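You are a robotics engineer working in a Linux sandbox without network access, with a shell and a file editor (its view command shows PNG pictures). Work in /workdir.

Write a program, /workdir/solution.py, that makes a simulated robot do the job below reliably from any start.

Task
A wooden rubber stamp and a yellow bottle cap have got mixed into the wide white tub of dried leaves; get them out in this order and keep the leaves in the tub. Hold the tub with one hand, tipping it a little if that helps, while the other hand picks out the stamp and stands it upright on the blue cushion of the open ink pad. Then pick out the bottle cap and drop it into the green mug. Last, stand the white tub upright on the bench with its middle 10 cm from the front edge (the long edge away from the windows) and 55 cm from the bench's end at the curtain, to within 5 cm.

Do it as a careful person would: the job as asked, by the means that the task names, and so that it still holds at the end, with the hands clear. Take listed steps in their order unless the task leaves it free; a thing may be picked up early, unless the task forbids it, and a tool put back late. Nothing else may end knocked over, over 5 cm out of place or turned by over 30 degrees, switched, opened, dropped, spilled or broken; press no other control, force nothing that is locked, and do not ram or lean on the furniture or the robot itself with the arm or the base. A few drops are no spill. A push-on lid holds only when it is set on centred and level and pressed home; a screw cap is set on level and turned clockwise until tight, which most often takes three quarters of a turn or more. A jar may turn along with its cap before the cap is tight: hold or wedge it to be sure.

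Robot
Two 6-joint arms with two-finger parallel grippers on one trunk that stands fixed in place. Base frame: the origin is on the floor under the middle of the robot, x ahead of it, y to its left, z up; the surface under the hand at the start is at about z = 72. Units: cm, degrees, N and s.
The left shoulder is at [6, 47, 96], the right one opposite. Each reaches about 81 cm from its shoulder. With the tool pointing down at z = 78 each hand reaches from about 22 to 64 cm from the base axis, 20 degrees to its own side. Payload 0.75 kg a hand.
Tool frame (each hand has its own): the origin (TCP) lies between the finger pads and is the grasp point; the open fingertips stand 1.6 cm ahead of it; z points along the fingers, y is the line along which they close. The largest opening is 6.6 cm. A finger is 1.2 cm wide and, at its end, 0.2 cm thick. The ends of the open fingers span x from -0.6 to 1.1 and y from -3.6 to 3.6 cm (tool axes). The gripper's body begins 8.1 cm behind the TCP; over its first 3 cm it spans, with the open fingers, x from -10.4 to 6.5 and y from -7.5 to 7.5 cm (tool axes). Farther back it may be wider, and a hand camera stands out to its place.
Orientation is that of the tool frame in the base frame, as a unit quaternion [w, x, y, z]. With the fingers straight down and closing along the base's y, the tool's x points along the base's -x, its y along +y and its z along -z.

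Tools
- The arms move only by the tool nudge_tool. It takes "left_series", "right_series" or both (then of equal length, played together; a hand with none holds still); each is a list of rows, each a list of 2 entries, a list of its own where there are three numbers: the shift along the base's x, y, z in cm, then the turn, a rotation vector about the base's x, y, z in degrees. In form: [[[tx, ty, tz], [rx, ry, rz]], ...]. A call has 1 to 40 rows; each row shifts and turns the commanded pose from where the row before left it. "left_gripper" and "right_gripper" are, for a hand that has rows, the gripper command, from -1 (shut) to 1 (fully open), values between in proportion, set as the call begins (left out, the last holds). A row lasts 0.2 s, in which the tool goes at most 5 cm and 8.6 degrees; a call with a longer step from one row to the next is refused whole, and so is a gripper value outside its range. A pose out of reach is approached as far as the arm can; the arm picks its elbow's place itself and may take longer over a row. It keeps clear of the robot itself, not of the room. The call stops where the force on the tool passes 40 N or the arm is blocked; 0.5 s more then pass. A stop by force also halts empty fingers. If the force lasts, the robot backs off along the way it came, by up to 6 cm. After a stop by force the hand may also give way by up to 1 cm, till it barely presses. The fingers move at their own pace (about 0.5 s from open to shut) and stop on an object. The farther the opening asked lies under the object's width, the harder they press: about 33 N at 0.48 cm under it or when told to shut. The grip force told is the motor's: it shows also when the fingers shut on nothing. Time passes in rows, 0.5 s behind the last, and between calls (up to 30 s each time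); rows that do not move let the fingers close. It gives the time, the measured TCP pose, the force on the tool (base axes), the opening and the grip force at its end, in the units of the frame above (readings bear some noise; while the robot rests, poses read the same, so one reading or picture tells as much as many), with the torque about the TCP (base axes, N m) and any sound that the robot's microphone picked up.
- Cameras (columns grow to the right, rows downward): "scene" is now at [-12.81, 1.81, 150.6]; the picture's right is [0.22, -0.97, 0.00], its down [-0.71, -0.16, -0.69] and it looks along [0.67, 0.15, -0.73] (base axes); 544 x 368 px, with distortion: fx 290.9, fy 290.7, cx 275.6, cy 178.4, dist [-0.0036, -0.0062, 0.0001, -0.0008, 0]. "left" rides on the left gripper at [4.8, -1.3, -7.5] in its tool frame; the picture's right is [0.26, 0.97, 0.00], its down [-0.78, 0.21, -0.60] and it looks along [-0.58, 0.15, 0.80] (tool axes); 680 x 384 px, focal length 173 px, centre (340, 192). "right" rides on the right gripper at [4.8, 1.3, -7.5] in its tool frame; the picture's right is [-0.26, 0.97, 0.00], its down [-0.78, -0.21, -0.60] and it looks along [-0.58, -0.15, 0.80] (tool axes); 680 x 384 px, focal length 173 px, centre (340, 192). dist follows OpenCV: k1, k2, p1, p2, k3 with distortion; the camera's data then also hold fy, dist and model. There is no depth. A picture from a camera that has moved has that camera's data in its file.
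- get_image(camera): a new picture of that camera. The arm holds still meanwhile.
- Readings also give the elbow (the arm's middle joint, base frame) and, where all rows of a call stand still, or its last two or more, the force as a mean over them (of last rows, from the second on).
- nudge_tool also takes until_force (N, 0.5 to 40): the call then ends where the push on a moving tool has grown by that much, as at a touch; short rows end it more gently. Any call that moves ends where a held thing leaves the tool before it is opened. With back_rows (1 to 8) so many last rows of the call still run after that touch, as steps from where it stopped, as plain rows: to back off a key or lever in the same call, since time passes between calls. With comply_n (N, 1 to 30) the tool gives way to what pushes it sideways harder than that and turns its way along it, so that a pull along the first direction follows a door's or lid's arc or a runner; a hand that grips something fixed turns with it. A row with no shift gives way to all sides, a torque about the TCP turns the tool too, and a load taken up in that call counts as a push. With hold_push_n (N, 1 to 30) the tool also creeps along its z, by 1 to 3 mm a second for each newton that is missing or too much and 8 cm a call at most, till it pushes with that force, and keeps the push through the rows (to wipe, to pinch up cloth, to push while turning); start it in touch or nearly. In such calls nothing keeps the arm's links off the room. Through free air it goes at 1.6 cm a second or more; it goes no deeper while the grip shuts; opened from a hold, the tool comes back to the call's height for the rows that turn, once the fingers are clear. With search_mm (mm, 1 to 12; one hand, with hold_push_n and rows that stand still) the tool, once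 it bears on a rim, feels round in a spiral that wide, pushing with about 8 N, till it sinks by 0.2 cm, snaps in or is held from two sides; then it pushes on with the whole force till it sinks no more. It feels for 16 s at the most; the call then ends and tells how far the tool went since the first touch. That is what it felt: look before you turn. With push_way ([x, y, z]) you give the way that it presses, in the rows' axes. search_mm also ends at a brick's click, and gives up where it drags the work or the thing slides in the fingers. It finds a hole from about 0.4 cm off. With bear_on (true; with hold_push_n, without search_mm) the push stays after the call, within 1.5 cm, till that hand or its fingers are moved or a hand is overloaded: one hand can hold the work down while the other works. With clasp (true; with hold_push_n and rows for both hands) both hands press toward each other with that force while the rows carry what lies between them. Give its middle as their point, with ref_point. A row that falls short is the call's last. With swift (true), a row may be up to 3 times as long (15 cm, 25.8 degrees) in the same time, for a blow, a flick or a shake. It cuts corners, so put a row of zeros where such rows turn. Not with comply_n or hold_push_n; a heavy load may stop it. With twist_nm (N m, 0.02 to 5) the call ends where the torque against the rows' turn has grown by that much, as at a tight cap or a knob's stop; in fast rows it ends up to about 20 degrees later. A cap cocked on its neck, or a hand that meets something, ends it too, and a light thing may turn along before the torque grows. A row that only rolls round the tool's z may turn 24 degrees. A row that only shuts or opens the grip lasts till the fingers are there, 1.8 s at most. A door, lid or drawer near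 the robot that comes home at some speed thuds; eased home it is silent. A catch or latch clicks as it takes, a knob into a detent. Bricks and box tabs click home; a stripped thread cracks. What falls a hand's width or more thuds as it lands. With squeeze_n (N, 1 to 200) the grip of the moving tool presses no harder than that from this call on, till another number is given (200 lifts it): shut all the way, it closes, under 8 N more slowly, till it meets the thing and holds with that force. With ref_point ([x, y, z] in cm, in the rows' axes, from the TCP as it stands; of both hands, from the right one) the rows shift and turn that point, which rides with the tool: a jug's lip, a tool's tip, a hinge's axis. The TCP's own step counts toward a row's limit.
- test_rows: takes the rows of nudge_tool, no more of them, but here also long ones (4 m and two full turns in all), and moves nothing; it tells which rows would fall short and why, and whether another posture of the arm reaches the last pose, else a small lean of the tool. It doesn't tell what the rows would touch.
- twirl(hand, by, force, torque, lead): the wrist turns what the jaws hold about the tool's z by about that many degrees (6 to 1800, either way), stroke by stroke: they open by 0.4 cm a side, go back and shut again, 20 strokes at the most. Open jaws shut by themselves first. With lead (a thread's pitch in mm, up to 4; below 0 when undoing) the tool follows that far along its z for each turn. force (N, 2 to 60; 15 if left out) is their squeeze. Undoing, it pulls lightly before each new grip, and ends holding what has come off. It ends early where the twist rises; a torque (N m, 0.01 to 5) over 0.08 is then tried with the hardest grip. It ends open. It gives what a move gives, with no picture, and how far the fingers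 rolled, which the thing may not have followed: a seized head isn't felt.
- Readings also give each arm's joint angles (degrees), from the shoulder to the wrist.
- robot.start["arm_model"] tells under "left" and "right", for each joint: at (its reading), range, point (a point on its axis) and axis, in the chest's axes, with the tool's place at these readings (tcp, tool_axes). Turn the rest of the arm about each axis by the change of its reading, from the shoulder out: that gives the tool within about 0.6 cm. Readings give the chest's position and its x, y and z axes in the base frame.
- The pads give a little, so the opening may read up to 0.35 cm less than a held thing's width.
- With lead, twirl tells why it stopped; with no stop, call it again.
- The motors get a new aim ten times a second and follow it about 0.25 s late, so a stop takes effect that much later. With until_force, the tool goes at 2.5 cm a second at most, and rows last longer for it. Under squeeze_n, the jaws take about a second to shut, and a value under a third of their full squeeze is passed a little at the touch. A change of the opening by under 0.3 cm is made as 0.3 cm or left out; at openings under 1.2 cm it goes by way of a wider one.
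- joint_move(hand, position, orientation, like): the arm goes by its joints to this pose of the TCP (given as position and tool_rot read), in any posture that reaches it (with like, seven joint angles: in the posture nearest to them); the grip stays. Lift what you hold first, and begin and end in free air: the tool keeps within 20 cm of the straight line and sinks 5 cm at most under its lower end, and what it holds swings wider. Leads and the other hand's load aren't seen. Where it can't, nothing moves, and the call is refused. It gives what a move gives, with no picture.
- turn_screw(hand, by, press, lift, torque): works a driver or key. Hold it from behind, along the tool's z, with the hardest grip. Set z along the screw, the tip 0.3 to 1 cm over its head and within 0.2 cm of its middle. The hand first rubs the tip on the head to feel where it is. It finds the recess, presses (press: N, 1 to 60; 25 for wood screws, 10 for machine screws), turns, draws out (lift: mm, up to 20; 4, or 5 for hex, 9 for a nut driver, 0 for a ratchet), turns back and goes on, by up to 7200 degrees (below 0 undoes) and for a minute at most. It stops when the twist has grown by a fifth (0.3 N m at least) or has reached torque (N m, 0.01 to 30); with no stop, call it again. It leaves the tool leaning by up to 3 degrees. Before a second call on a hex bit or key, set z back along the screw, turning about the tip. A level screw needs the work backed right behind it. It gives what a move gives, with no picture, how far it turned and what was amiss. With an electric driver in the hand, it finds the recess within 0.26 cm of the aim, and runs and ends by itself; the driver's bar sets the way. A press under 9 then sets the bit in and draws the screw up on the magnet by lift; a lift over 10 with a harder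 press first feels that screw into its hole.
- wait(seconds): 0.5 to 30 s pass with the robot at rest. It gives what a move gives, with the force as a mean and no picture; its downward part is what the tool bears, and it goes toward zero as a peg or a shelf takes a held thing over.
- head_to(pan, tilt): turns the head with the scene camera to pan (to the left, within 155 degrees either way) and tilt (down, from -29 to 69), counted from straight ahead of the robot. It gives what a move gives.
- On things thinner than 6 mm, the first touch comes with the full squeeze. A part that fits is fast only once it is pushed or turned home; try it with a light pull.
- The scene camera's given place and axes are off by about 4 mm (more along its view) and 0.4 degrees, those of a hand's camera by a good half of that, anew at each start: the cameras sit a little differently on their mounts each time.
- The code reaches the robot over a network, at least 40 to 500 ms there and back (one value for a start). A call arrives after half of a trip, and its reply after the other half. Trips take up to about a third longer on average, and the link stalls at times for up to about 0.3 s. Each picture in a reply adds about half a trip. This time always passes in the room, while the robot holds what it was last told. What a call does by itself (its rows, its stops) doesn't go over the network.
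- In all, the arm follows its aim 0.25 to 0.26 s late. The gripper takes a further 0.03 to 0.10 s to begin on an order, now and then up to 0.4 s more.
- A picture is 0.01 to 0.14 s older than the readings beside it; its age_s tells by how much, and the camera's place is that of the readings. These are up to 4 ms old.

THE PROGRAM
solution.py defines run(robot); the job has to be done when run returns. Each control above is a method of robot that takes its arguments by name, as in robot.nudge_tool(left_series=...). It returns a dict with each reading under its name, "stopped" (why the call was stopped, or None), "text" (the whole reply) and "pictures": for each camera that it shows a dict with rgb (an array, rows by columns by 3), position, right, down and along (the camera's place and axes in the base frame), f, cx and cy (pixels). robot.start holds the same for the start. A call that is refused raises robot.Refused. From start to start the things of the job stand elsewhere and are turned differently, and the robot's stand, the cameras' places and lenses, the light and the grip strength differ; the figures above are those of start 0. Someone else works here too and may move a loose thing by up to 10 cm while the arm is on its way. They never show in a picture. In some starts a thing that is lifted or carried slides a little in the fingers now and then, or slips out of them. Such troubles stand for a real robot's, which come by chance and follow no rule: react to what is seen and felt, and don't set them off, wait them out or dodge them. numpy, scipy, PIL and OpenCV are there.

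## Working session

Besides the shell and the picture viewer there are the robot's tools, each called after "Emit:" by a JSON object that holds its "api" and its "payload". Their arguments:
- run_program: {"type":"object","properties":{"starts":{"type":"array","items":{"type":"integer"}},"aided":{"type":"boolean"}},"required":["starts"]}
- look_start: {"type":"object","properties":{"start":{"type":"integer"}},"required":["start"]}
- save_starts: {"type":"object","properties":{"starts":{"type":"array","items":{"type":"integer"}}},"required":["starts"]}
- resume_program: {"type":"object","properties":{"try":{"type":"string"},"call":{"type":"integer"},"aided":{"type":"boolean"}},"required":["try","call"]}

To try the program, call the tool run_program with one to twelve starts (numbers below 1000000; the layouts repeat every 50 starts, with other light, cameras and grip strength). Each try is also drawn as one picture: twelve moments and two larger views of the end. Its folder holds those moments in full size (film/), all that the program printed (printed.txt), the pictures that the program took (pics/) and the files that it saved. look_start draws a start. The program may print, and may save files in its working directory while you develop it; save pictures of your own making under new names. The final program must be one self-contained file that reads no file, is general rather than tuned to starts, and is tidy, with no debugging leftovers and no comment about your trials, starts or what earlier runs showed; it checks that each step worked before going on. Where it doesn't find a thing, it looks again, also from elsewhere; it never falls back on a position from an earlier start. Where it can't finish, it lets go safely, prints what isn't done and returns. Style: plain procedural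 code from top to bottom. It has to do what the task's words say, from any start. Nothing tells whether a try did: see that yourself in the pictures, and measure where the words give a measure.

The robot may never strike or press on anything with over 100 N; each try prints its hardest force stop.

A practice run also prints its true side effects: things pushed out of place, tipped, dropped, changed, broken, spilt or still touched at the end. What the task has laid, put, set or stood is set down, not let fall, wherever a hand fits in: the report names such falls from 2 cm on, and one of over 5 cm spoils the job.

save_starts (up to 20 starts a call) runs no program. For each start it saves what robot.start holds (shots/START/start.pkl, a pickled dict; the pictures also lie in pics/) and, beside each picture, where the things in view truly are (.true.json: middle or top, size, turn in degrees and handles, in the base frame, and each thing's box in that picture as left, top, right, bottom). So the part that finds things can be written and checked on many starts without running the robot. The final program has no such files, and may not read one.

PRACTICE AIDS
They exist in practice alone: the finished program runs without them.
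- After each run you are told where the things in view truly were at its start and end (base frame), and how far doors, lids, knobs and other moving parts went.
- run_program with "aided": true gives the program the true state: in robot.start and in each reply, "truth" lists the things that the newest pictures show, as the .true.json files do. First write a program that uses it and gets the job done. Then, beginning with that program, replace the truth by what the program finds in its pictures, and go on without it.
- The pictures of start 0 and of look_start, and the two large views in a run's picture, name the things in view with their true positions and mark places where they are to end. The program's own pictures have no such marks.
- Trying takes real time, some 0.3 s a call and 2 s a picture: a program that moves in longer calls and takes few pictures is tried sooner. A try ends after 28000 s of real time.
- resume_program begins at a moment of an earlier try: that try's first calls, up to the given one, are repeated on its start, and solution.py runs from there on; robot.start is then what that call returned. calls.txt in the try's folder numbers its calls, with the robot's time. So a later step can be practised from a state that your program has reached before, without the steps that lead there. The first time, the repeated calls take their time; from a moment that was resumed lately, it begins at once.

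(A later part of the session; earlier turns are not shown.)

View /tmp/m.png

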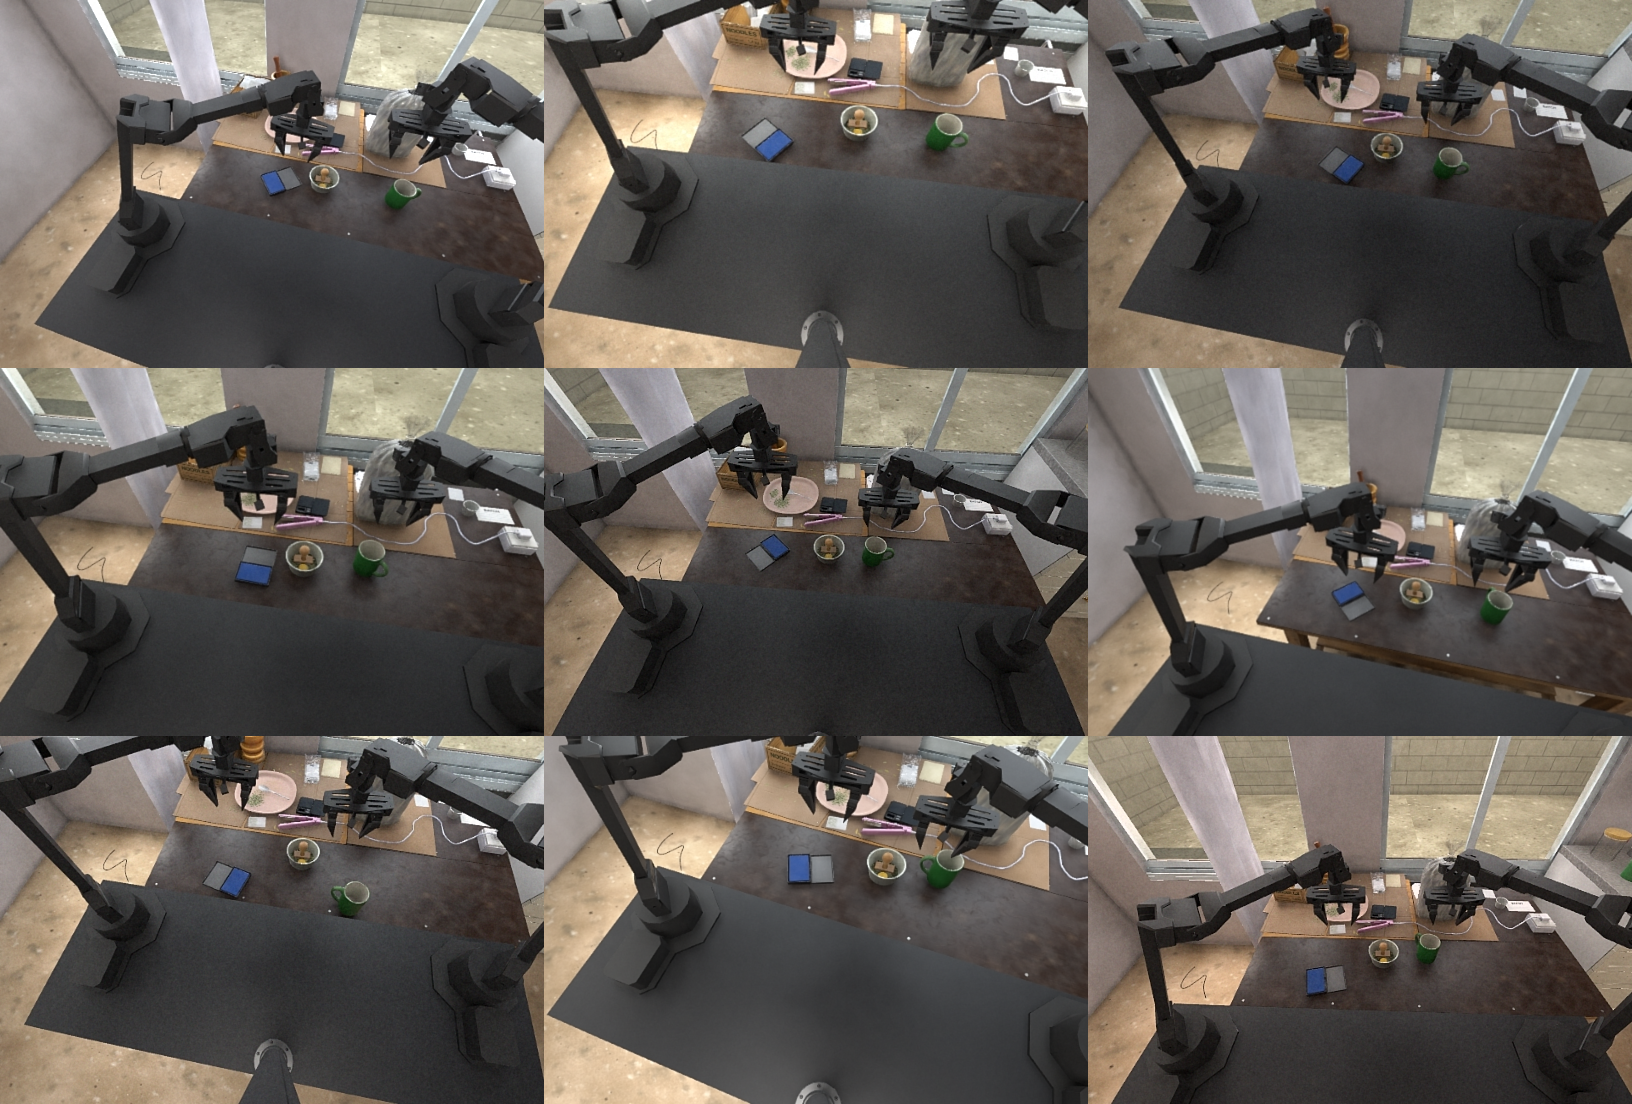

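```bash
cd /workdir; python3 - <<'E'
from PIL import Image
import json
o=Image.new('RGB',(1600,800))
k=0
for s in range(40):
  for c in ['scene','left','right']:
    T={t['name']:t for t in json.load(open(f'shots/{s}/pics/000_{c}.true.json'))['things']}
    t=T.get('leaf tub')
    if not t or 'box' not in t: continue
    b=t['box']
    if c=='scene' and s not in (2,4,8): continue
    if c!='scene' and (b[2]-b[0]<55 or 'box' not in T.get('lid',{})): continue
    if k>=8: break
    im=Image.open(f'shots/{s}/pics/000_{c}.png')
    cx,cy=(b[0]+b[2])/2,(b[1]+b[3])/2; r=max(b[2]-b[0],b[3]-b[1])*0.65
    o.paste(im.crop((int(cx-r),int(cy-r),int(cx+r),int(cy+r))).resize((400,400),Image.BICUBIC),((k%4)*400,(k//4)*400)); k+=1; print(s,c,b)
o.save('/tmp/m.png')
E
```

```text
2 scene [297, 105, 334, 141]
2 left [199, 78, 273, 148]
2 right [390, 84, 447, 142]
3 left [174, 44, 263, 134]
3 right [395, 82, 472, 144]
4 scene [286, 173, 324, 209]
4 right [432, 21, 531, 120]
5 left [228, 80, 285, 139]
```

View /tmp/m.png

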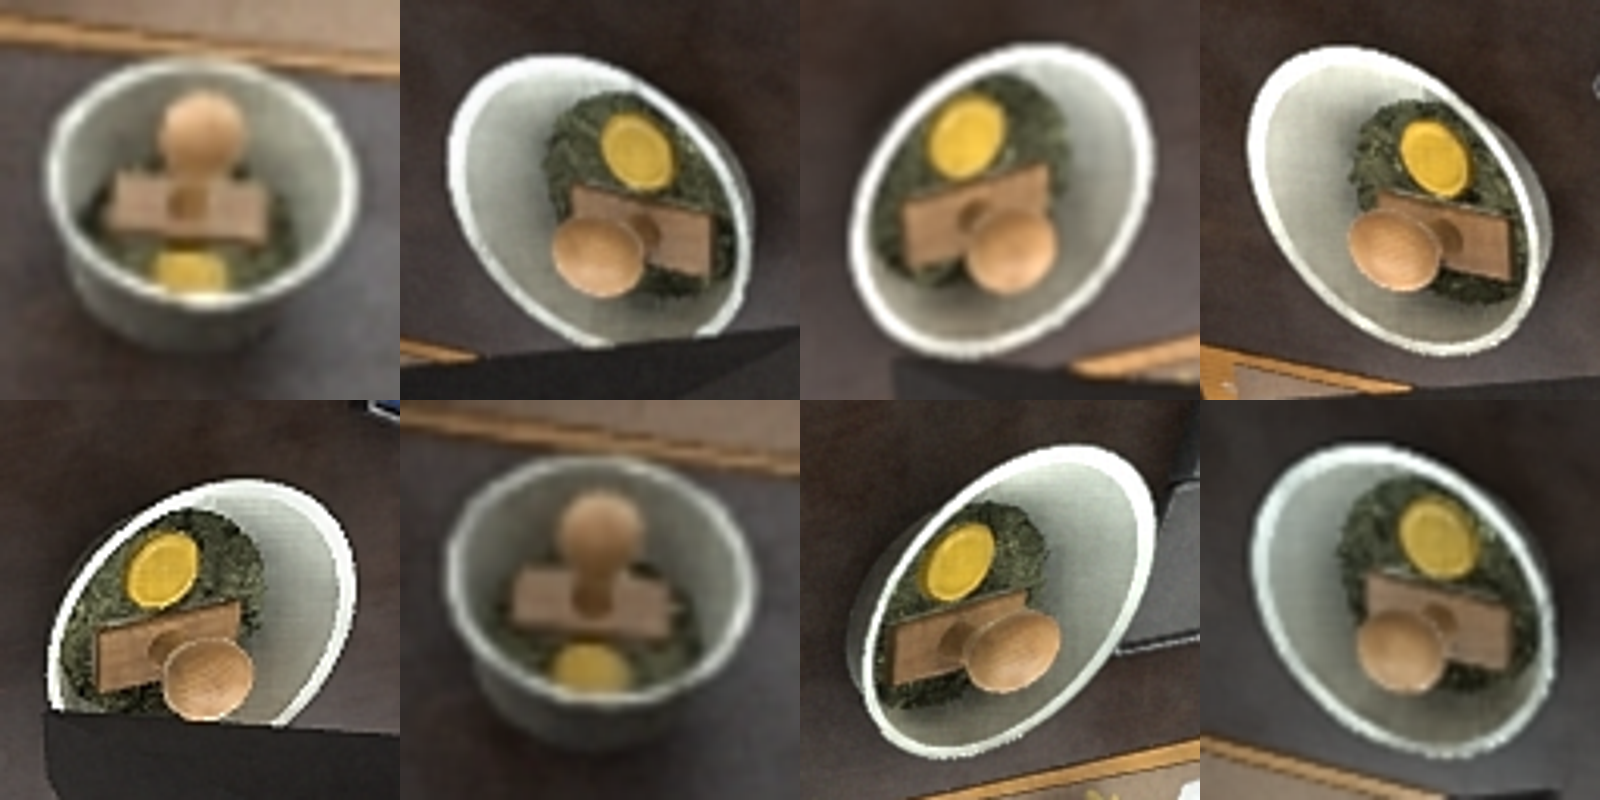

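```bash
mkdir -p /workdir/dev; cd /workdir; cat > dev/base.py <<'E'
import numpy as np, pickle
from scipy.spatial.transform import Rotation as Rot
def rot_of(q): return Rot.from_quat([q[1],q[2],q[3],q[0]]).as_matrix()
def pose(st,h): return np.array(st[h+'_position'],float), rot_of(st[h+'_tool_rot'])
def frame(z,y):
    z=np.array(z,float); z/=np.linalg.norm(z); y=np.array(y,float); y-=z*(y@z); y/=np.linalg.norm(y)
    return np.column_stack([np.cross(y,z),y,z])
def rows_to(p0,R0,p1,R1,step=3.0,ang=7.0,n=None):
    rv=Rot.from_matrix(R1@R0.T).as_rotvec(degrees=True); d=np.array(p1,float)-p0
    n=n or int(max(1,np.ceil(np.linalg.norm(d)/step),np.ceil(np.linalg.norm(rv)/ang)))
    return [[(d/n).tolist(),(rv/n).tolist()] for _ in range(n)]
class S: pass
def go(robot,h,p,R,**k):
    p0,R0=pose(S.st,h)
    rows=rows_to(p0,R0,p,R)
    S.st=robot.nudge_tool(**{h+'_series':rows},**k)
    p2,R2=pose(S.st,h)
    print('go',h,np.round(p,1),'err',np.round(p2-p,2),np.round(Rot.from_matrix(R2@R.T).as_rotvec(degrees=True),1),S.st['stopped'],'F',S.st[h+'_force'],'t',S.st['time_s'],list(S.st.get('pictures',{})))
LOG=[]
def snap(robot,c,tag=''):
    r=robot.get_image(camera=c)
    LOG.append((tag,c,r['pictures'][c],{k:v for k,v in S.st.items() if k not in('pictures','text')}))
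    return r
def dump(): pickle.dump(LOG,open('log.pkl','wb'))
E
cat dev/base.py > solution.py; cat >> solution.py <<'E'
def run(robot):
    S.st=robot.start
    print([a for a in dir(robot) if not a.startswith('_')])
    D=frame([0,0,-1],[0,1,0])
    go(robot,'left',[30,22,105],D)
    print(S.st['text'])
    r=snap(robot,'scene'); print(r.keys()); print(r['text'])
    r=robot.test_rows(right_series=[[[0,30,0],[0,0,0]],[[0,30,0],[0,0,0]]]); print(r)
    go(robot,'right',[32,-2,104],D)
    # left hand camera looks at the right gripper
    L=frame([0,-1,0],[1,0,0])
    go(robot,'left',[32,20,108],frame([0,-1,-0.75],[-1,0,0]) )
    snap(robot,'left'); snap(robot,'scene')
    for yaw in (30,60,90,120):
        R=Rot.from_euler('z',yaw,degrees=True).as_matrix()@D
        go(robot,'right',[32,-2,104],R); snap(robot,'left'); snap(robot,'scene')
    dump()
E
```

```text
(no output)
```

Emit:
{"api": "run_program", "payload": {"starts": [0], "aided": true}}

```text
start 0: the program ran to its end; ended at 20 s after 19 calls; force stops 0; side effects: none; picture: runs/003_start0/film.png
truly, at the start (base frame, cm): leaf tub middle [49.6, 1.1, 74.8], turned -90.0 degrees; rubber stamp middle [50.6, 1.3, 76.3], turned -89.0 degrees; pad top [42.1, 23.4, 73.4], turned -171.0 degrees; lid middle [47.3, 1.0, 73.0], turned -90.0 degrees; mug middle [44.0, -31.7, 76.7], turned -92.0 degrees; packing bench top [63.5, -11.0, 72.0], turned -90.0 degrees; ink pad middle [42.6, 19.8, 72.8], turned -171.0 degrees
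truly, at the end (base frame, cm): leaf tub middle [49.6, 1.1, 74.8], turned -90.0 degrees; rubber stamp middle [50.6, 1.3, 76.3], turned -89.0 degrees; pad top [42.1, 23.4, 73.4], turned -171.0 degrees; lid middle [47.3, 1.0, 73.0], turned -90.0 degrees; mug middle [44.0, -31.7, 76.7], turned -92.0 degrees; packing bench top [63.5, -11.0, 72.0], turned -90.0 degrees; ink pad middle [42.6, 19.8, 72.8], turned -171.0 degrees
ft_grip_force: 0.0
left_joint angles: [46.4, -0.7, 0.0, 93.2, 0.1, 88.4, 46.2]
left_elbow: [9.9, 42.89, 126.09]
right_position: [32.9, -13.02, 100.06]
right_tool_rot: [-0.004, -0.001, 1.0, -0.005]
right_force: [-0.7, -0.1, -0.8]
right_moment: [-0.18, 0.02, -0.02]
right_width: 6.59
right_grip_force: 0.0
right_joint angles: [51.6, 15.5, 0.0, 80.8, 0.0, 84.4, 51.5]
right_elbow: [14.49, -36.2, 123.3]
left joints allow a turn about the tool's z of: [220.0, -120.0]
chest position: [0.0, -0.01, 95.99]
chest axes: [[1.0, 0.0, 0.0], [0.0, 1.0, 0.0], [0.0, 0.0, 1.0]]
head pan, tilt: [12.9, 46.5]
dict_keys(['stopped', 'text', 'taken', 'truth', 'pictures'])
taken
{'stopped': None, 'text': 'right hand would fall short: row 1, 2 (row 1: the arm is stretched; short by 15.3 cm and 0.0 degrees; no clear posture reaches the last pose from here)', 'right hand would fall short': 'row 1, 2 (row 1: the arm is stretched; short by 15.3 cm and 0.0 degrees; no clear posture reaches the last pose from here)', 'truth': [{'name': 'leaf tub', 'centre': [49.6, 1.1, 74.8], 'size': [11.8, 11.8, 5.6], 'yaw': -90.0, 'tilt': 0, 'foot_top_z': [72.0, 77.6]}, {'name': 'rubber stamp', 'centre': [50.6, 1.3, 76.3], 'size': [6.2, 3.2, 7.8], 'yaw': -89.0, 'tilt': 0, 'foot_top_z': [72.4, 80.2], 'handles': [[50.6, 1.3, 78.5]]}, {'name': 'pad', 'top': [42.1, 23.4, 73.4], 'size': [9.6, 5.8], 'yaw':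 -171.0}, {'name': 'lid', 'centre': [47.3, 1.0, 73.0], 'size': [3.2, 3.2, 1.3], 'yaw': -90.0, 'tilt': 0, 'foot_top_z': [72.4, 73.7]}, {'name': 'mug', 'centre': [44.0, -31.7, 76.7], 'size': [11.6, 7.8, 9.5], 'yaw': -92.0, 'tilt': 0, 'foot_top_z': [72.0, 81.5], 'handles': [[43.9, -37.0, 77.5]]}, {'name': 'packing bench', 'top': [63.5, -11.0, 72.0], 'size': [130.0, 70.0], 'yaw': -90.0}, {'name': 'ink pad', 'centre': [42.6, 19.8, 72.8], 'size': [11.0, 14.4, 1.6], 'yaw': -171.0, 'tilt': 0, 'foot_top_z': [72.0, 73.6]}], 'pictures': {}}
go right [ 32  -2 104] err [ 0.06 -0.53  0.12] [ 0.  -0.3  0.1] None F [-12.2, -21.5, -10.3] t 3.7 []
go left [ 32  20 108] err [-0.05  0.29 -0.05] [2.3 0.1 0.4] None F [12.9, -5.6, 3.9] t 7.6 []
go right [ 32  -2 104] err [0.05 0.24 0.  ] [ 0.4  0.5 -0.7] None F [-13.7, -25.4, -12.1] t 10.6 []
go right [ 32  -2 104] err [-0.01  0.24 -0.9 ] [-0.8  0.9  0.2] None F [1.3, 0.0, -2.8] t 13.4 []
go right [ 32  -2 104] err [-0.11  0.21 -0.92] [-0.6  1.2  0.3] None F [16.4, 29.0, 10.3] t 16.3 []
go right [ 32  -2 104] err [0.04 0.03 0.23] [ 0.2  1.3 -0.3] None F [-4.4, -6.7, -9.6] t 19.1 []
```

```bash
cd /workdir; ls runs/003_start0 runs/003_start0/pics; head -c 1500 runs/003_start0/printed.txt; cat runs/003_start0/calls.txt | cut -c1-150 | head; cat > dev/mont.py <<'E'
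import sys
from PIL import Image
def mont(files,cols,out='/tmp/m.png',scale=1.0):
    ims=[Image.open(f).convert('RGB') if isinstance(f,str) else Image.fromarray(f) for f in files]
    W=int(max(i.size[0] for i in ims)*scale);H=int(max(i.size[1] for i in ims)*scale)
    o=Image.new('RGB',(W*cols,H*((len(ims)+cols-1)//cols)))
    for i,im in enumerate(ims): o.paste(im.resize((int(im.size[0]*scale),int(im.size[1]*scale)),Image.BICUBIC),((i%cols)*W,(i//cols)*H))
    o.save(out)
if __name__=='__main__': mont(sys.argv[3:],int(sys.argv[1]),scale=float(sys.argv[2]))
E
python3 dev/mont.py 2 1 $(ls runs/003_start0/pics/*left.png | tail -5)  $(ls runs/003_start0/pics/*scene.png | tail -1)
```

```text
runs/003_start0:
calls.txt
film
film.png
log.pkl
pics
printed.txt
solution.py

runs/003_start0/pics:
000_left.json
000_left.png
000_right.json
000_right.png
000_scene.json
000_scene.png
002_scene.json
002_scene.png
007_left.json
007_left.png
008_scene.json
008_scene.png
010_left.json
010_left.png
011_scene.json
011_scene.png
013_left.json
013_left.png
014_scene.json
014_scene.png
016_left.json
016_left.png
017_scene.json
017_scene.png
019_left.json
019_left.png
020_scene.json
020_scene.png
['Refused', 'start']
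go left [ 30  22 105] err [ 0.26 -0.56 -0.22] [ 0.6  0.7 -0.2] None F [9.9, -11.1, 5.8] t 1.3 []
time_s: 1.3
left_position: [30.26, 21.44, 104.78]
left_tool_rot: [-0.006, 0.002, 1.0, 0.005]
left_force: [9.9, -11.1, 5.8]
left_moment: [0.18, 0.26, 0.03]
left_width: 6.59
left_grip_force: 0.0
left_joint angles: [46.4, -0.7, 0.0, 93.2, 0.1, 88.4, 46.2]
left_elbow: [9.9, 42.89, 126.09]
right_position: [32.9, -13.02, 100.06]
right_tool_rot: [-0.004, -0.001, 1.0, -0.005]
right_force: [-0.7, -0.1, -0.8]
right_moment: [-0.18, 0.02, -0.02]
right_width: 6.59
right_grip_force: 0.0
right_joint angles: [51.6, 15.5, 0.0, 80.8, 0.0, 84.4, 51.5]
right_elbow: [14.49, -36.2, 123.3]
left joints allow a turn about the tool's z of: [220.0, -120.0]
chest position: [0.0, -0.01, 95.99]
chest axes: [[1.0, 0.0, 0.0], [0.0, 1.0, 0.0], [0.0, 0.0, 1.0]]
head pan, tilt: [12.9, 46.5]
dict_keys(['stopped', 'text', 'taken', 'truth', 'pictures'])
taken
{'stopped': None, 'text': 'right hand would fall short: row 1, 2 (row 1: the arm is stretched; short by 15.3 cm and 0.0 degrees; no clear posture reaches the last pose from here)', 'right hand would fall short': 'row 1, 2 (row 1: the arm is stretched; short by 15.3 cm and 0.0 degrees; no clear posture reaches the last pose from here)', 'truth': [{'name': 'leaf tub', 'centre': [49.6, 1.1, 74.8], 'size': [11.8, 11.8, 5.6], 'yaw': -90.0, 'tilt': 0, 'foot_top_z': [72.0, 77.6]}, {'name': 'rubber stamp', 'centre': [50.6, 1.3, 76.3], 'size': [6.2, 31 1.3 s nudge_tool
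2 1.6 s get_image
3 2.1 s test_rows
4 3.7 s nudge_tool
5 7.6 s nudge_tool
6 8.0 s get_image
7 8.4 s get_image
8 10.6 s nudge_tool
9 10.9 s get_image
10 11.4 s get_image
```

View /tmp/m.png

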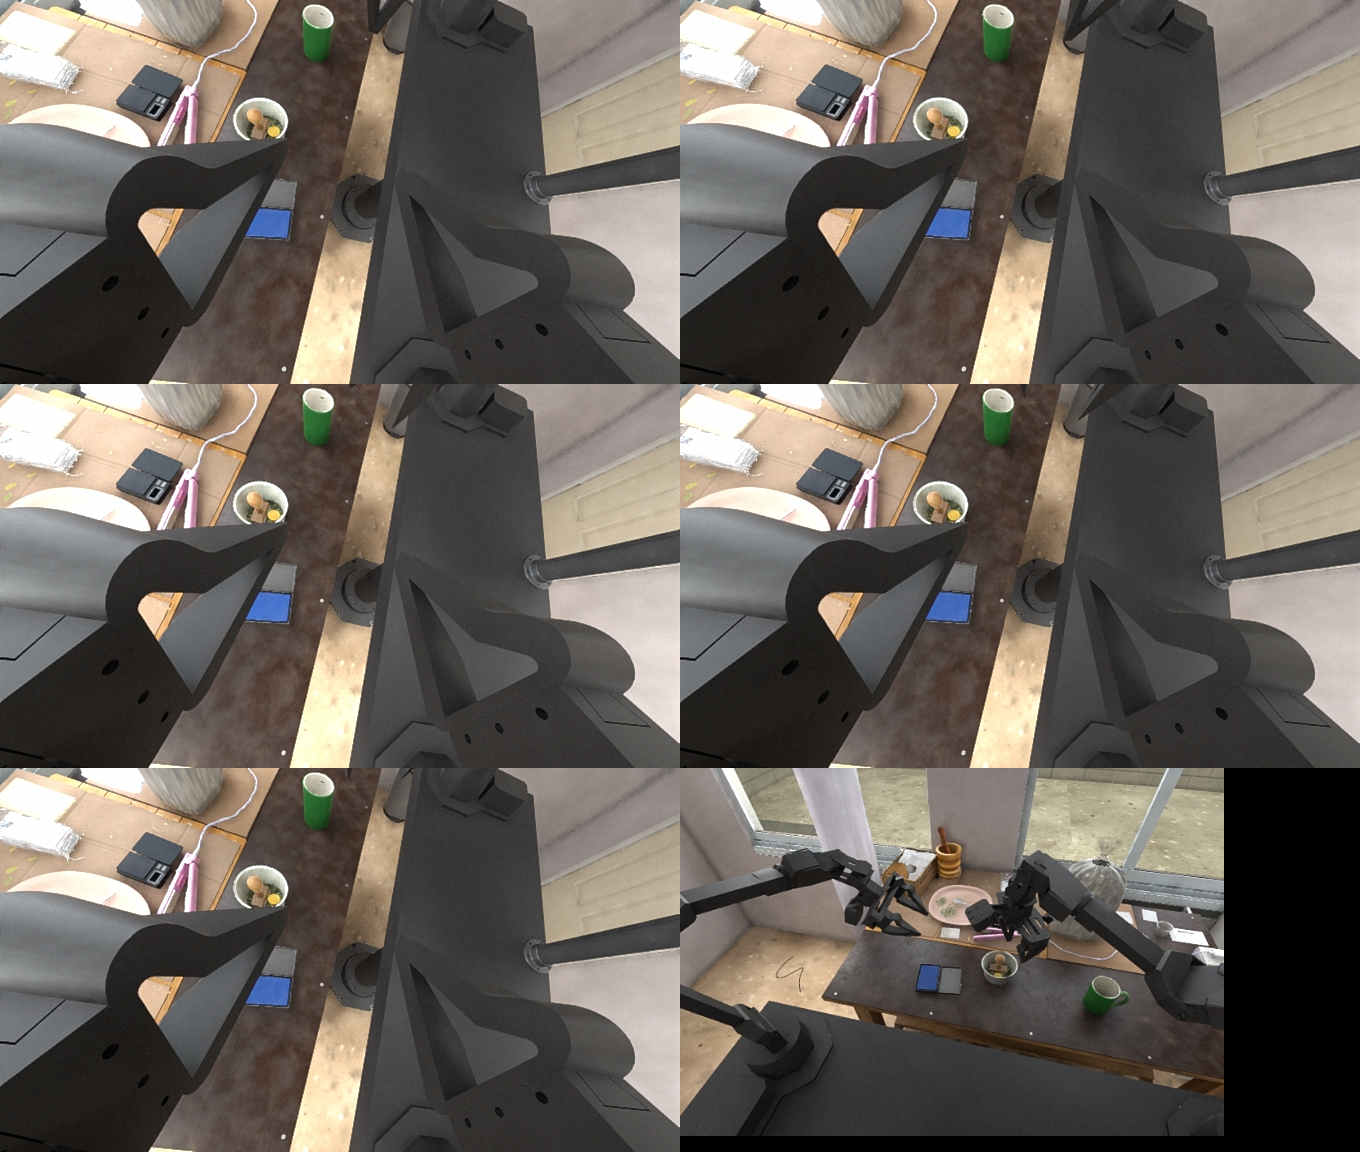

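```bash
cd /workdir; cat dev/base.py > solution.py; cat >> solution.py <<'E'
def run(robot):
    S.st=robot.start
    D=frame([0,0,-1],[0,1,0])
    go(robot,'left',[30,40,105],D)
    go(robot,'right',[25,-15,118],frame([0,0.5,-1],[0,1,0]))
    P=np.array([14,-2,140.])
    go(robot,'right',[20,-5,135],frame([0,1,0],[0,0,1]))
    r=robot.head_to(pan=-10,tilt=15); print(r['text'][-200:])
    for a in (0,30,60,90,135,180):
        R=frame([0,1,0],[0,0,1])@Rot.from_euler('z',a,degrees=True).as_matrix()
        go(robot,'right',P,R,right_gripper=1 if a!=30 else -1); go(robot,'right',P,R); snap(robot,'scene'); 
    for g in (-1,-0.5,0,0.5):
        go(robot,'right',P,R,right_gripper=g); go(robot,'right',P,R); print(g,S.st['right_width']); snap(robot,'right'); snap(robot,'scene')
    dump()
E
```

```text
(no output)
```

Emit:
{"api": "run_program", "payload": {"starts": [0]}}

```text
start 0: the program ran to its end; ended at 43 s after 38 calls; force stops 0; side effects: none; picture: runs/004_start0/film.png
truly, at the start (base frame, cm): leaf tub middle [49.6, 1.1, 74.8], turned -90.0 degrees; rubber stamp middle [50.6, 1.3, 76.3], turned -89.0 degrees; pad top [42.1, 23.4, 73.4], turned -171.0 degrees; lid middle [47.3, 1.0, 73.0], turned -90.0 degrees; mug middle [44.0, -31.7, 76.7], turned -92.0 degrees; packing bench top [63.5, -11.0, 72.0], turned -90.0 degrees; ink pad middle [42.6, 19.8, 72.8], turned -171.0 degrees
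truly, at the end (base frame, cm): leaf tub middle [49.6, 1.1, 74.8], turned -90.0 degrees; pad top [42.1, 23.4, 73.4], turned -171.0 degrees; mug middle [44.0, -31.7, 76.7], turned -92.0 degrees; packing bench top [63.5, -11.0, 72.0], turned -90.0 degrees; ink pad middle [42.6, 19.8, 72.8], turned -171.0 degrees
3.4, 4.4] t 2.5 []
go right [ 25 -15 118] err [ 0.44  0.35 -0.5 ] [-1.3  0.5 -0.2] None F [2.1, 3.6, -4.7] t 4.9 []
go right [ 20  -5 135] err [0.14 0.06 0.43] [ 0.8  0.2 -1.2] None F [4.4, 2.9, 6.8] t 7.9 []
-16.3, 0.0, 89.5, 65.7, 34.1, 29.1]
right_elbow: [4.59, -49.29, 126.49]
chest position: [0.0, -0.01, 95.99]
chest axes: [[1.0, 0.0, 0.0], [0.0, 1.0, 0.0], [0.0, 0.0, 1.0]]
head pan, tilt: [-9.9, 15.0]
go right [ 14.  -2. 140.] err [ 0.05 -0.17  0.12] [ 0.5 -0.2 -0.1] None F [-3.9, -10.2, -13.1] t 11.1 []
go right [ 14.  -2. 140.] err [-0.15  0.07  0.13] [ 0.2 -0.5  0.2] None F [-5.4, -9.9, -14.0] t 12.1 []
go right [ 14.  -2. 140.] err [-0.25  0.14  0.  ] [-0.1  0.1 -0.4] None F [0.7, -1.5, -0.4] t 14.6 []
go right [ 14.  -2. 140.] err [-0.13  0.08  0.12] [0.1 0.3 0.1] None F [0.4, 5.4, 7.8] t 15.6 []
go right [ 14.  -2. 140.] err [ 0.05  0.1  -0.11] [-0.3 -0.6 -0.3] None F [0.3, 0.9, 2.0] t 18.0 []
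go right [ 14.  -2. 140.] err [ 0.03  0.11 -0.13] [-0.3  0.3  0.1] None F [1.2, 6.5, 8.8] t 19.1 []
go right [ 14.  -2. 140.] err [ 0.26  0.09 -0.28] [-0.5 -0.1 -0.5] None F [1.6, 2.1, 0.8] t 21.4 []
go right [ 14.  -2. 140.] err [ 0.05  0.11 -0.15] [-0.2  0.  -0. ] None F [0.9, 2.5, 3.0] t 22.4 []
go right [ 14.  -2. 140.] err [-0.11  0.14 -0.23] [ -0.5 -19.4  -0.1] None F [4.1, 6.3, 7.0] t 24.7 []
go right [ 14.  -2. 140.] err [ 0.1   0.19 -0.29] [  0.5 -16.3   0.3] None F [4.3, 12.0, 11.4] t 25.8 []
go right [ 14.  -2. 140.] err [ 0.36  0.2  -0.48] [  0.7 -59.4   0.1] None F [3.0, 9.2, 4.8] t 27.3 []
go right [ 14.  -2. 140.] err [ 0.3   0.23 -0.64] [  0.9 -58.2   0.2] None F [4.3, 11.9, 13.2] t 28.4 []
go right [ 14.  -2. 140.] err [ 0.52  0.14 -0.62] [  1.  -56.8   0.2] None F [1.7, 8.2, 3.7] t 30.5 []
go right [ 14.  -2. 140.] err [ 0.56  0.14 -0.72] [  1.8 -55.3   0.5] None F [3.6, 12.8, 12.0] t 31.6 []
-1 0.0
go right [ 14.  -2. 140.] err [ 0.72  0.07 -0.76] [  1.9 -54.4   0.5] None F [3.5, 11.1, 9.4] t 34.2 []
go right [ 14.  -2. 140.] err [ 0.69  0.1  -0.9 ] [  1.8 -53.    0.8] None F [4.4, 12.9, 11.8] t 35.2 []
-0.5 1.6
go right [ 14.  -2. 140.] err [ 0.75  0.1  -1.05] [  2.4 -51.6   0.8] None F [4.9, 13.2, 12.1] t 37.2 []
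go right [ 14.  -2. 140.] err [ 0.78  0.04 -1.11] [  2.8 -50.5   0.9] None F [4.4, 13.3, 11.9] t 38.3 []
0 3.3
go right [ 14.  -2. 140.] err [ 0.89 -0.01 -1.11] [  2.7 -49.2   0.9] None F [3.2, 10.5, 8.9] t 40.8 []
go right [ 14.  -2. 140.] err [ 0.92  0.01 -1.17] [  3.1 -48.2   1. ] None F [4.2, 12.4, 12.4] t 41.9 []
0.5 4.9
```

```bash
cd /workdir; cat > dev/cam.py <<'E'
import numpy as np
def project(pic,P):
    P=np.atleast_2d(P)-pic['position']
    z=P@pic['along']; x=P@pic['right']/z; y=P@pic['down']/z
    if 'dist' in pic:
        k1,k2,p1,p2,k3=pic['dist']; r2=x*x+y*y; g=1+k1*r2+k2*r2**2+k3*r2**3
        x,y=x*g+2*p1*x*y+p2*(r2+2*x*x),y*g+p1*(r2+2*y*y)+2*p2*x*y
    return np.column_stack([pic['f']*x+pic['cx'],pic.get('fy',pic['f'])*y+pic['cy']])
E
cat > /tmp/a.py <<'E'
import sys; sys.path.insert(0,'/workdir/dev')
from base import *; from cam import *; from mont import mont
import cv2
L=pickle.load(open('runs/004_start0/log.pkl','rb'))
out=[]
for tag,c,pic,st in [L[i] for i in (0,1,2,3,7,6)]:
    im=cv2.resize(pic['rgb'],None,fx=2,fy=2,interpolation=cv2.INTER_CUBIC)
    im=(255*(im/255.)**0.7).astype(np.uint8)
    p,R=pose(st,'right')
    if c=='scene':
      for z in range(-20,3,2):
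        for k in range(-10,11,2):
            v=np.array([k,0,z]) if abs(R[2,0])>0.7 else np.array([0,k,z])
            u=project(pic,p+R@v)[0]*2+0.5
            cv2.circle(im,(int(u[0]),int(u[1])),2 if (z%10 or k) else 4,(255,0,0) if k>=0 else (0,255,255),-1)
      im=im[130:650,380:1050]
    else: im=cv2.resize(im,(680,384))
    out.append(im)
mont(out,2)
E
python3 /tmp/a.py
```

```text
(no output)
```

View /tmp/m.png

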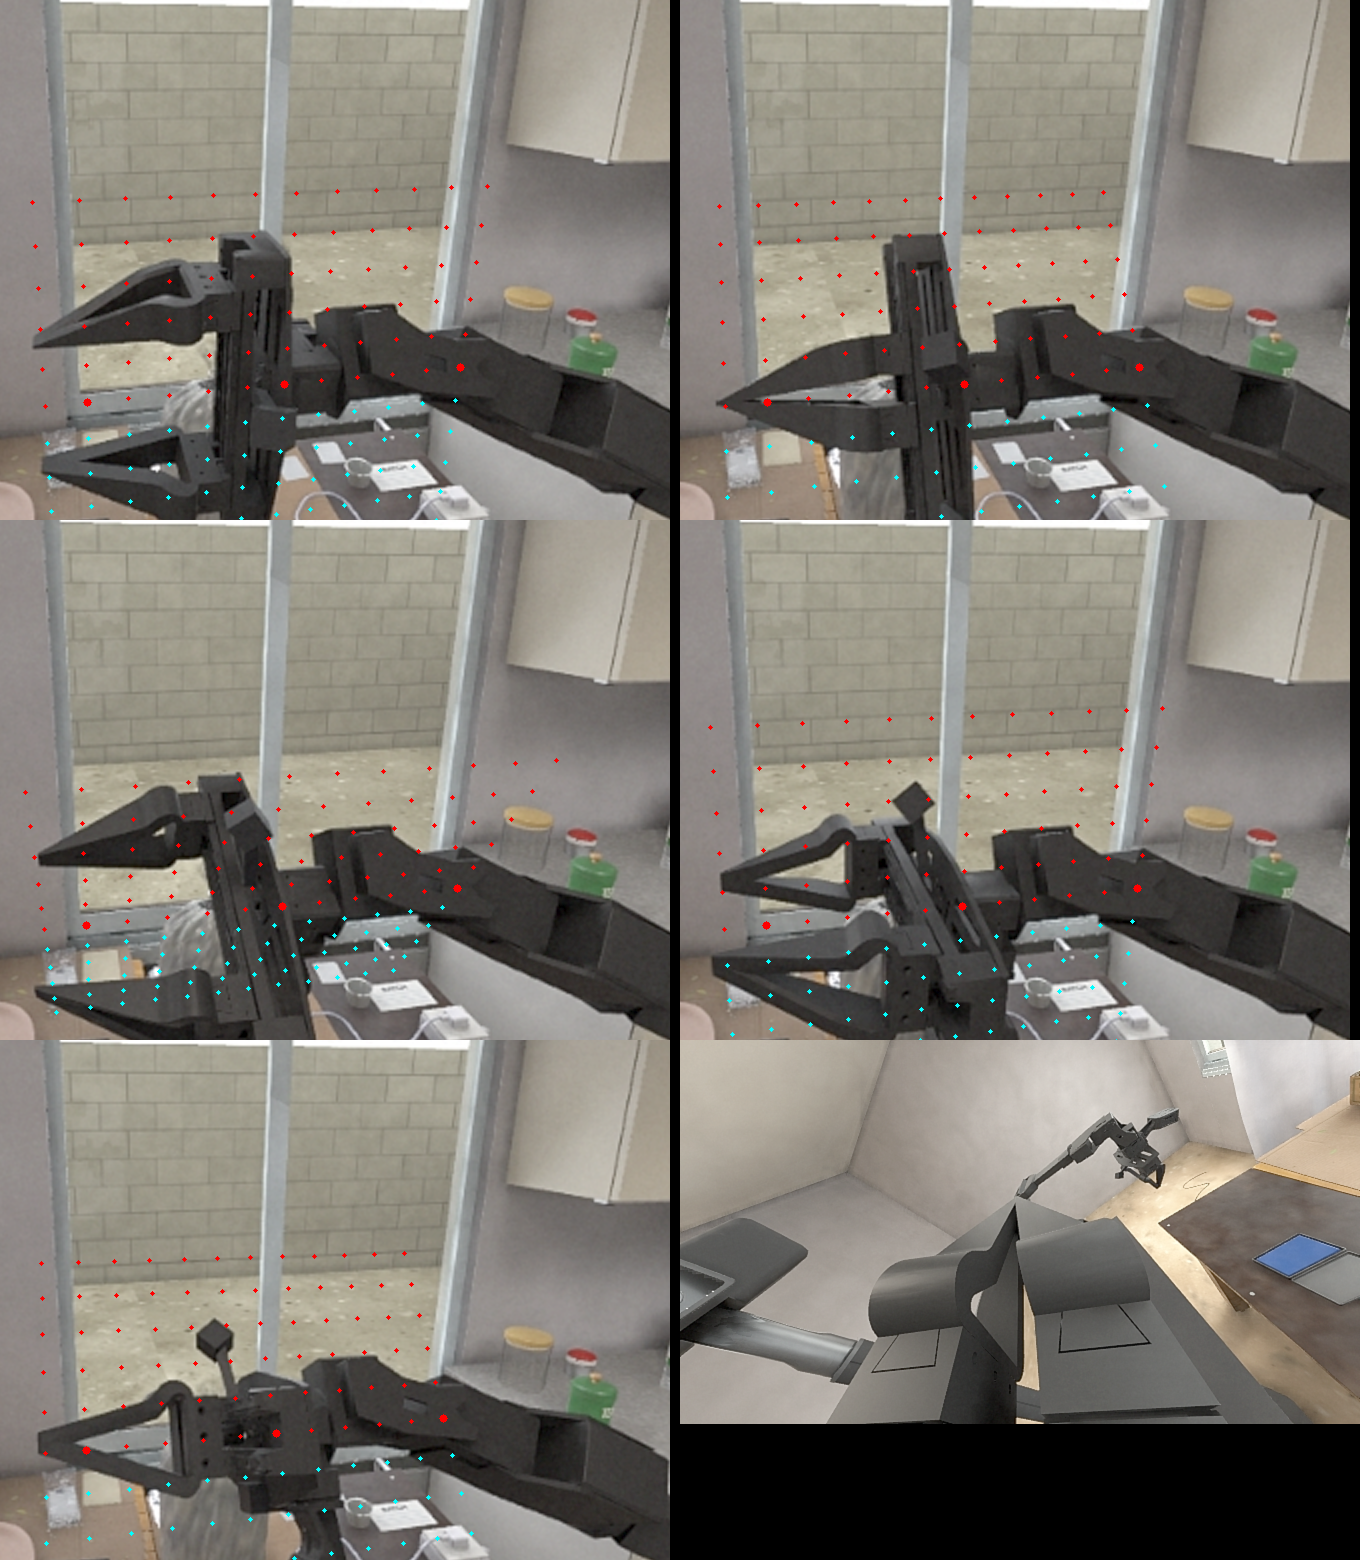

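```bash
cd /workdir; cat > dev/hand.py <<'E'
import numpy as np
def finger_pts(w,s):
    out=[]
    for z,x0,x1,y0,y1 in ((1.6,-0.35,0.85,0,0.2),(-5.1,-2.6,3.0,0.3,2.5),(-8.1,-1.9,2.3,0.5,2.7)):
        out.append([[x0,s*(w/2+y0),z],[x1,s*(w/2+y0),z],[x1,s*(w/2+y1),z],[x0,s*(w/2+y1),z]])
    return np.array(out)
E
cat > /tmp/a.py <<'E'
import sys; sys.path.insert(0,'/workdir/dev')
from base import *; from cam import *; from mont import mont; from hand import *
import cv2
L=pickle.load(open('runs/004_start0/log.pkl','rb'))
out=[]
for tag,c,pic,st in [L[i] for i in (6,12)]:
    im=cv2.resize(pic['rgb'],None,fx=2,fy=2,interpolation=cv2.INTER_CUBIC)
    im=(255*(im/255.)**0.6).astype(np.uint8)
    p,R=pose(st,'right'); w=st['right_width']
    print(R.T@(pic['position']-p),R.T@pic['right'],R.T@pic['down'],R.T@pic['along'],pic['f'])
    for s in (1,-1):
        F=finger_pts(w,s)[:2]
        U=[project(pic,f@R.T+p)*2+0.5 for f in F]
        for u in U: cv2.polylines(im,[u.astype(np.int32)],True,(255,0,0),1)
        for k in range(4): cv2.polylines(im,[np.array([u[k] for u in U]).astype(np.int32)],False,(0,255,0),1)
    out.append(im[150:])
mont(out,1)
E
python3 /tmp/a.py
```

```text
[ 4.8748974   1.36616948 -7.5143966 ] [-0.25549654  0.96682449 -0.00153243] [-0.77623271 -0.20618362 -0.59580547] [-0.57626007 -0.15100238  0.80314398] 172.9
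[ 4.85075349  1.38452524 -7.52847132] [-0.2563166   0.96667571 -0.00173153] [-0.77665279 -0.20706408 -0.59485724] [-0.57536474 -0.15117504  0.80378773] 172.9
```

View /tmp/m.png

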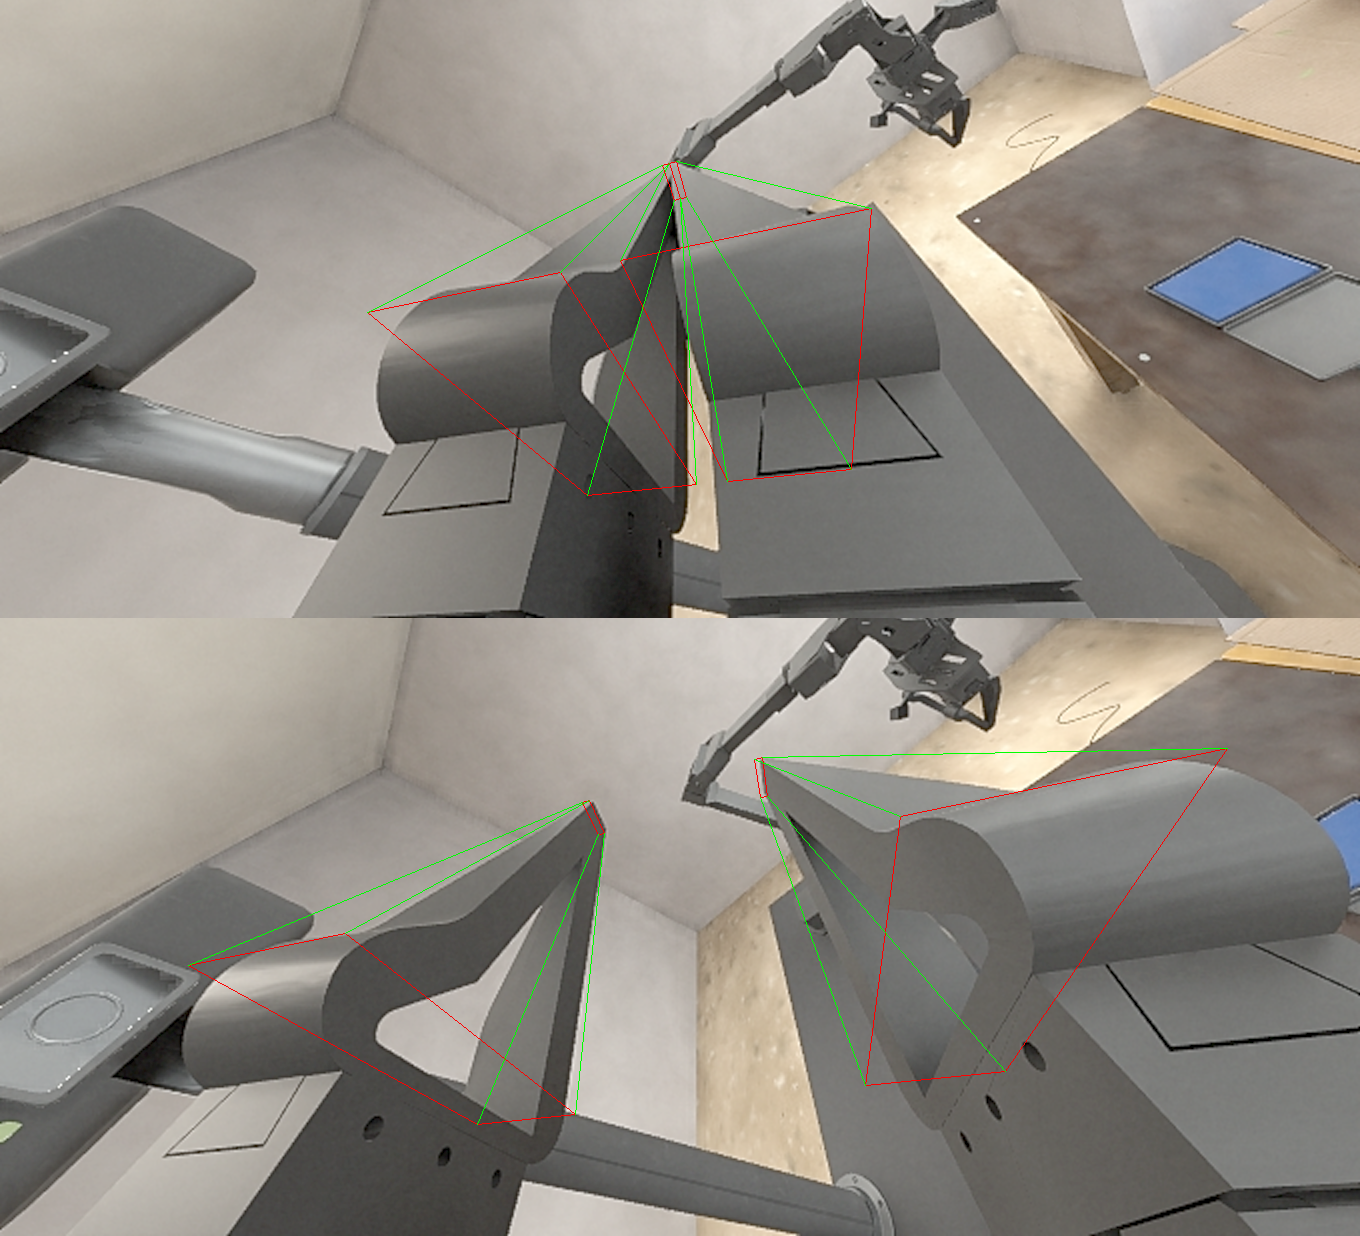

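```bash
cd /workdir; cat dev/base.py > solution.py; cat >> solution.py <<'E'
def lean(az,tilt,roll):
    return Rot.from_euler('zyz',[roll,180-tilt,az],degrees=True).as_matrix()
def run(robot):
    S.st=robot.start
    T={t['name']:t for t in robot.start['truth']}
    pickle.dump(T,open('truth.pkl','wb'))
    tub=np.array(T['leaf tub']['centre']); tub[2]=77.6
    snap(robot,'scene')
    go(robot,'right',[35,-30,100],lean(30,0,0),right_gripper=0)
    def look(h,p,R,tag):
        go(robot,h,p,R); go(robot,h,p,R); snap(robot,h,tag)
    for az,tilt,roll,d in ((-50,30,0,14),(-50,30,0,7),(-50,30,60,7),(-50,30,-60,7),(-50,50,0,8),(-50,85,0,14)):
        R=lean(az,tilt,roll); look('left',tub-R[:,2]*d+[0,0,8 if tilt>80 else 0],R,'tub')
    pad=np.array(T['pad']['top'])
    for az,tilt,roll,d in ((-50,30,0,16),(-20,10,0,8)):
        R=lean(az,tilt,roll); look('left',pad-R[:,2]*d,R,'pad')
    look('left',[33,42,98],lean(0,0,0),'corner')
    for az,tilt,roll,d in ((50,30,0,14),(50,50,0,7),(50,30,60,7)):
        R=lean(az,tilt,roll); look('right',tub-R[:,2]*d,R,'tub')
    mug=np.array(T['mug']['centre']); mug[2]=81.5
    for az,tilt,roll,d in ((50,20,0,14),(30,20,0,7)):
        R=lean(az,tilt,roll); look('right',mug-R[:,2]*d,R,'mug')
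    go(robot,'right',[35,-35,100],lean(30,0,0))
    robot.head_to(pan=0,tilt=52); snap(robot,'scene')
    robot.head_to(pan=20,tilt=52); snap(robot,'scene')
    dump()
E
```

```text
(no output)
```

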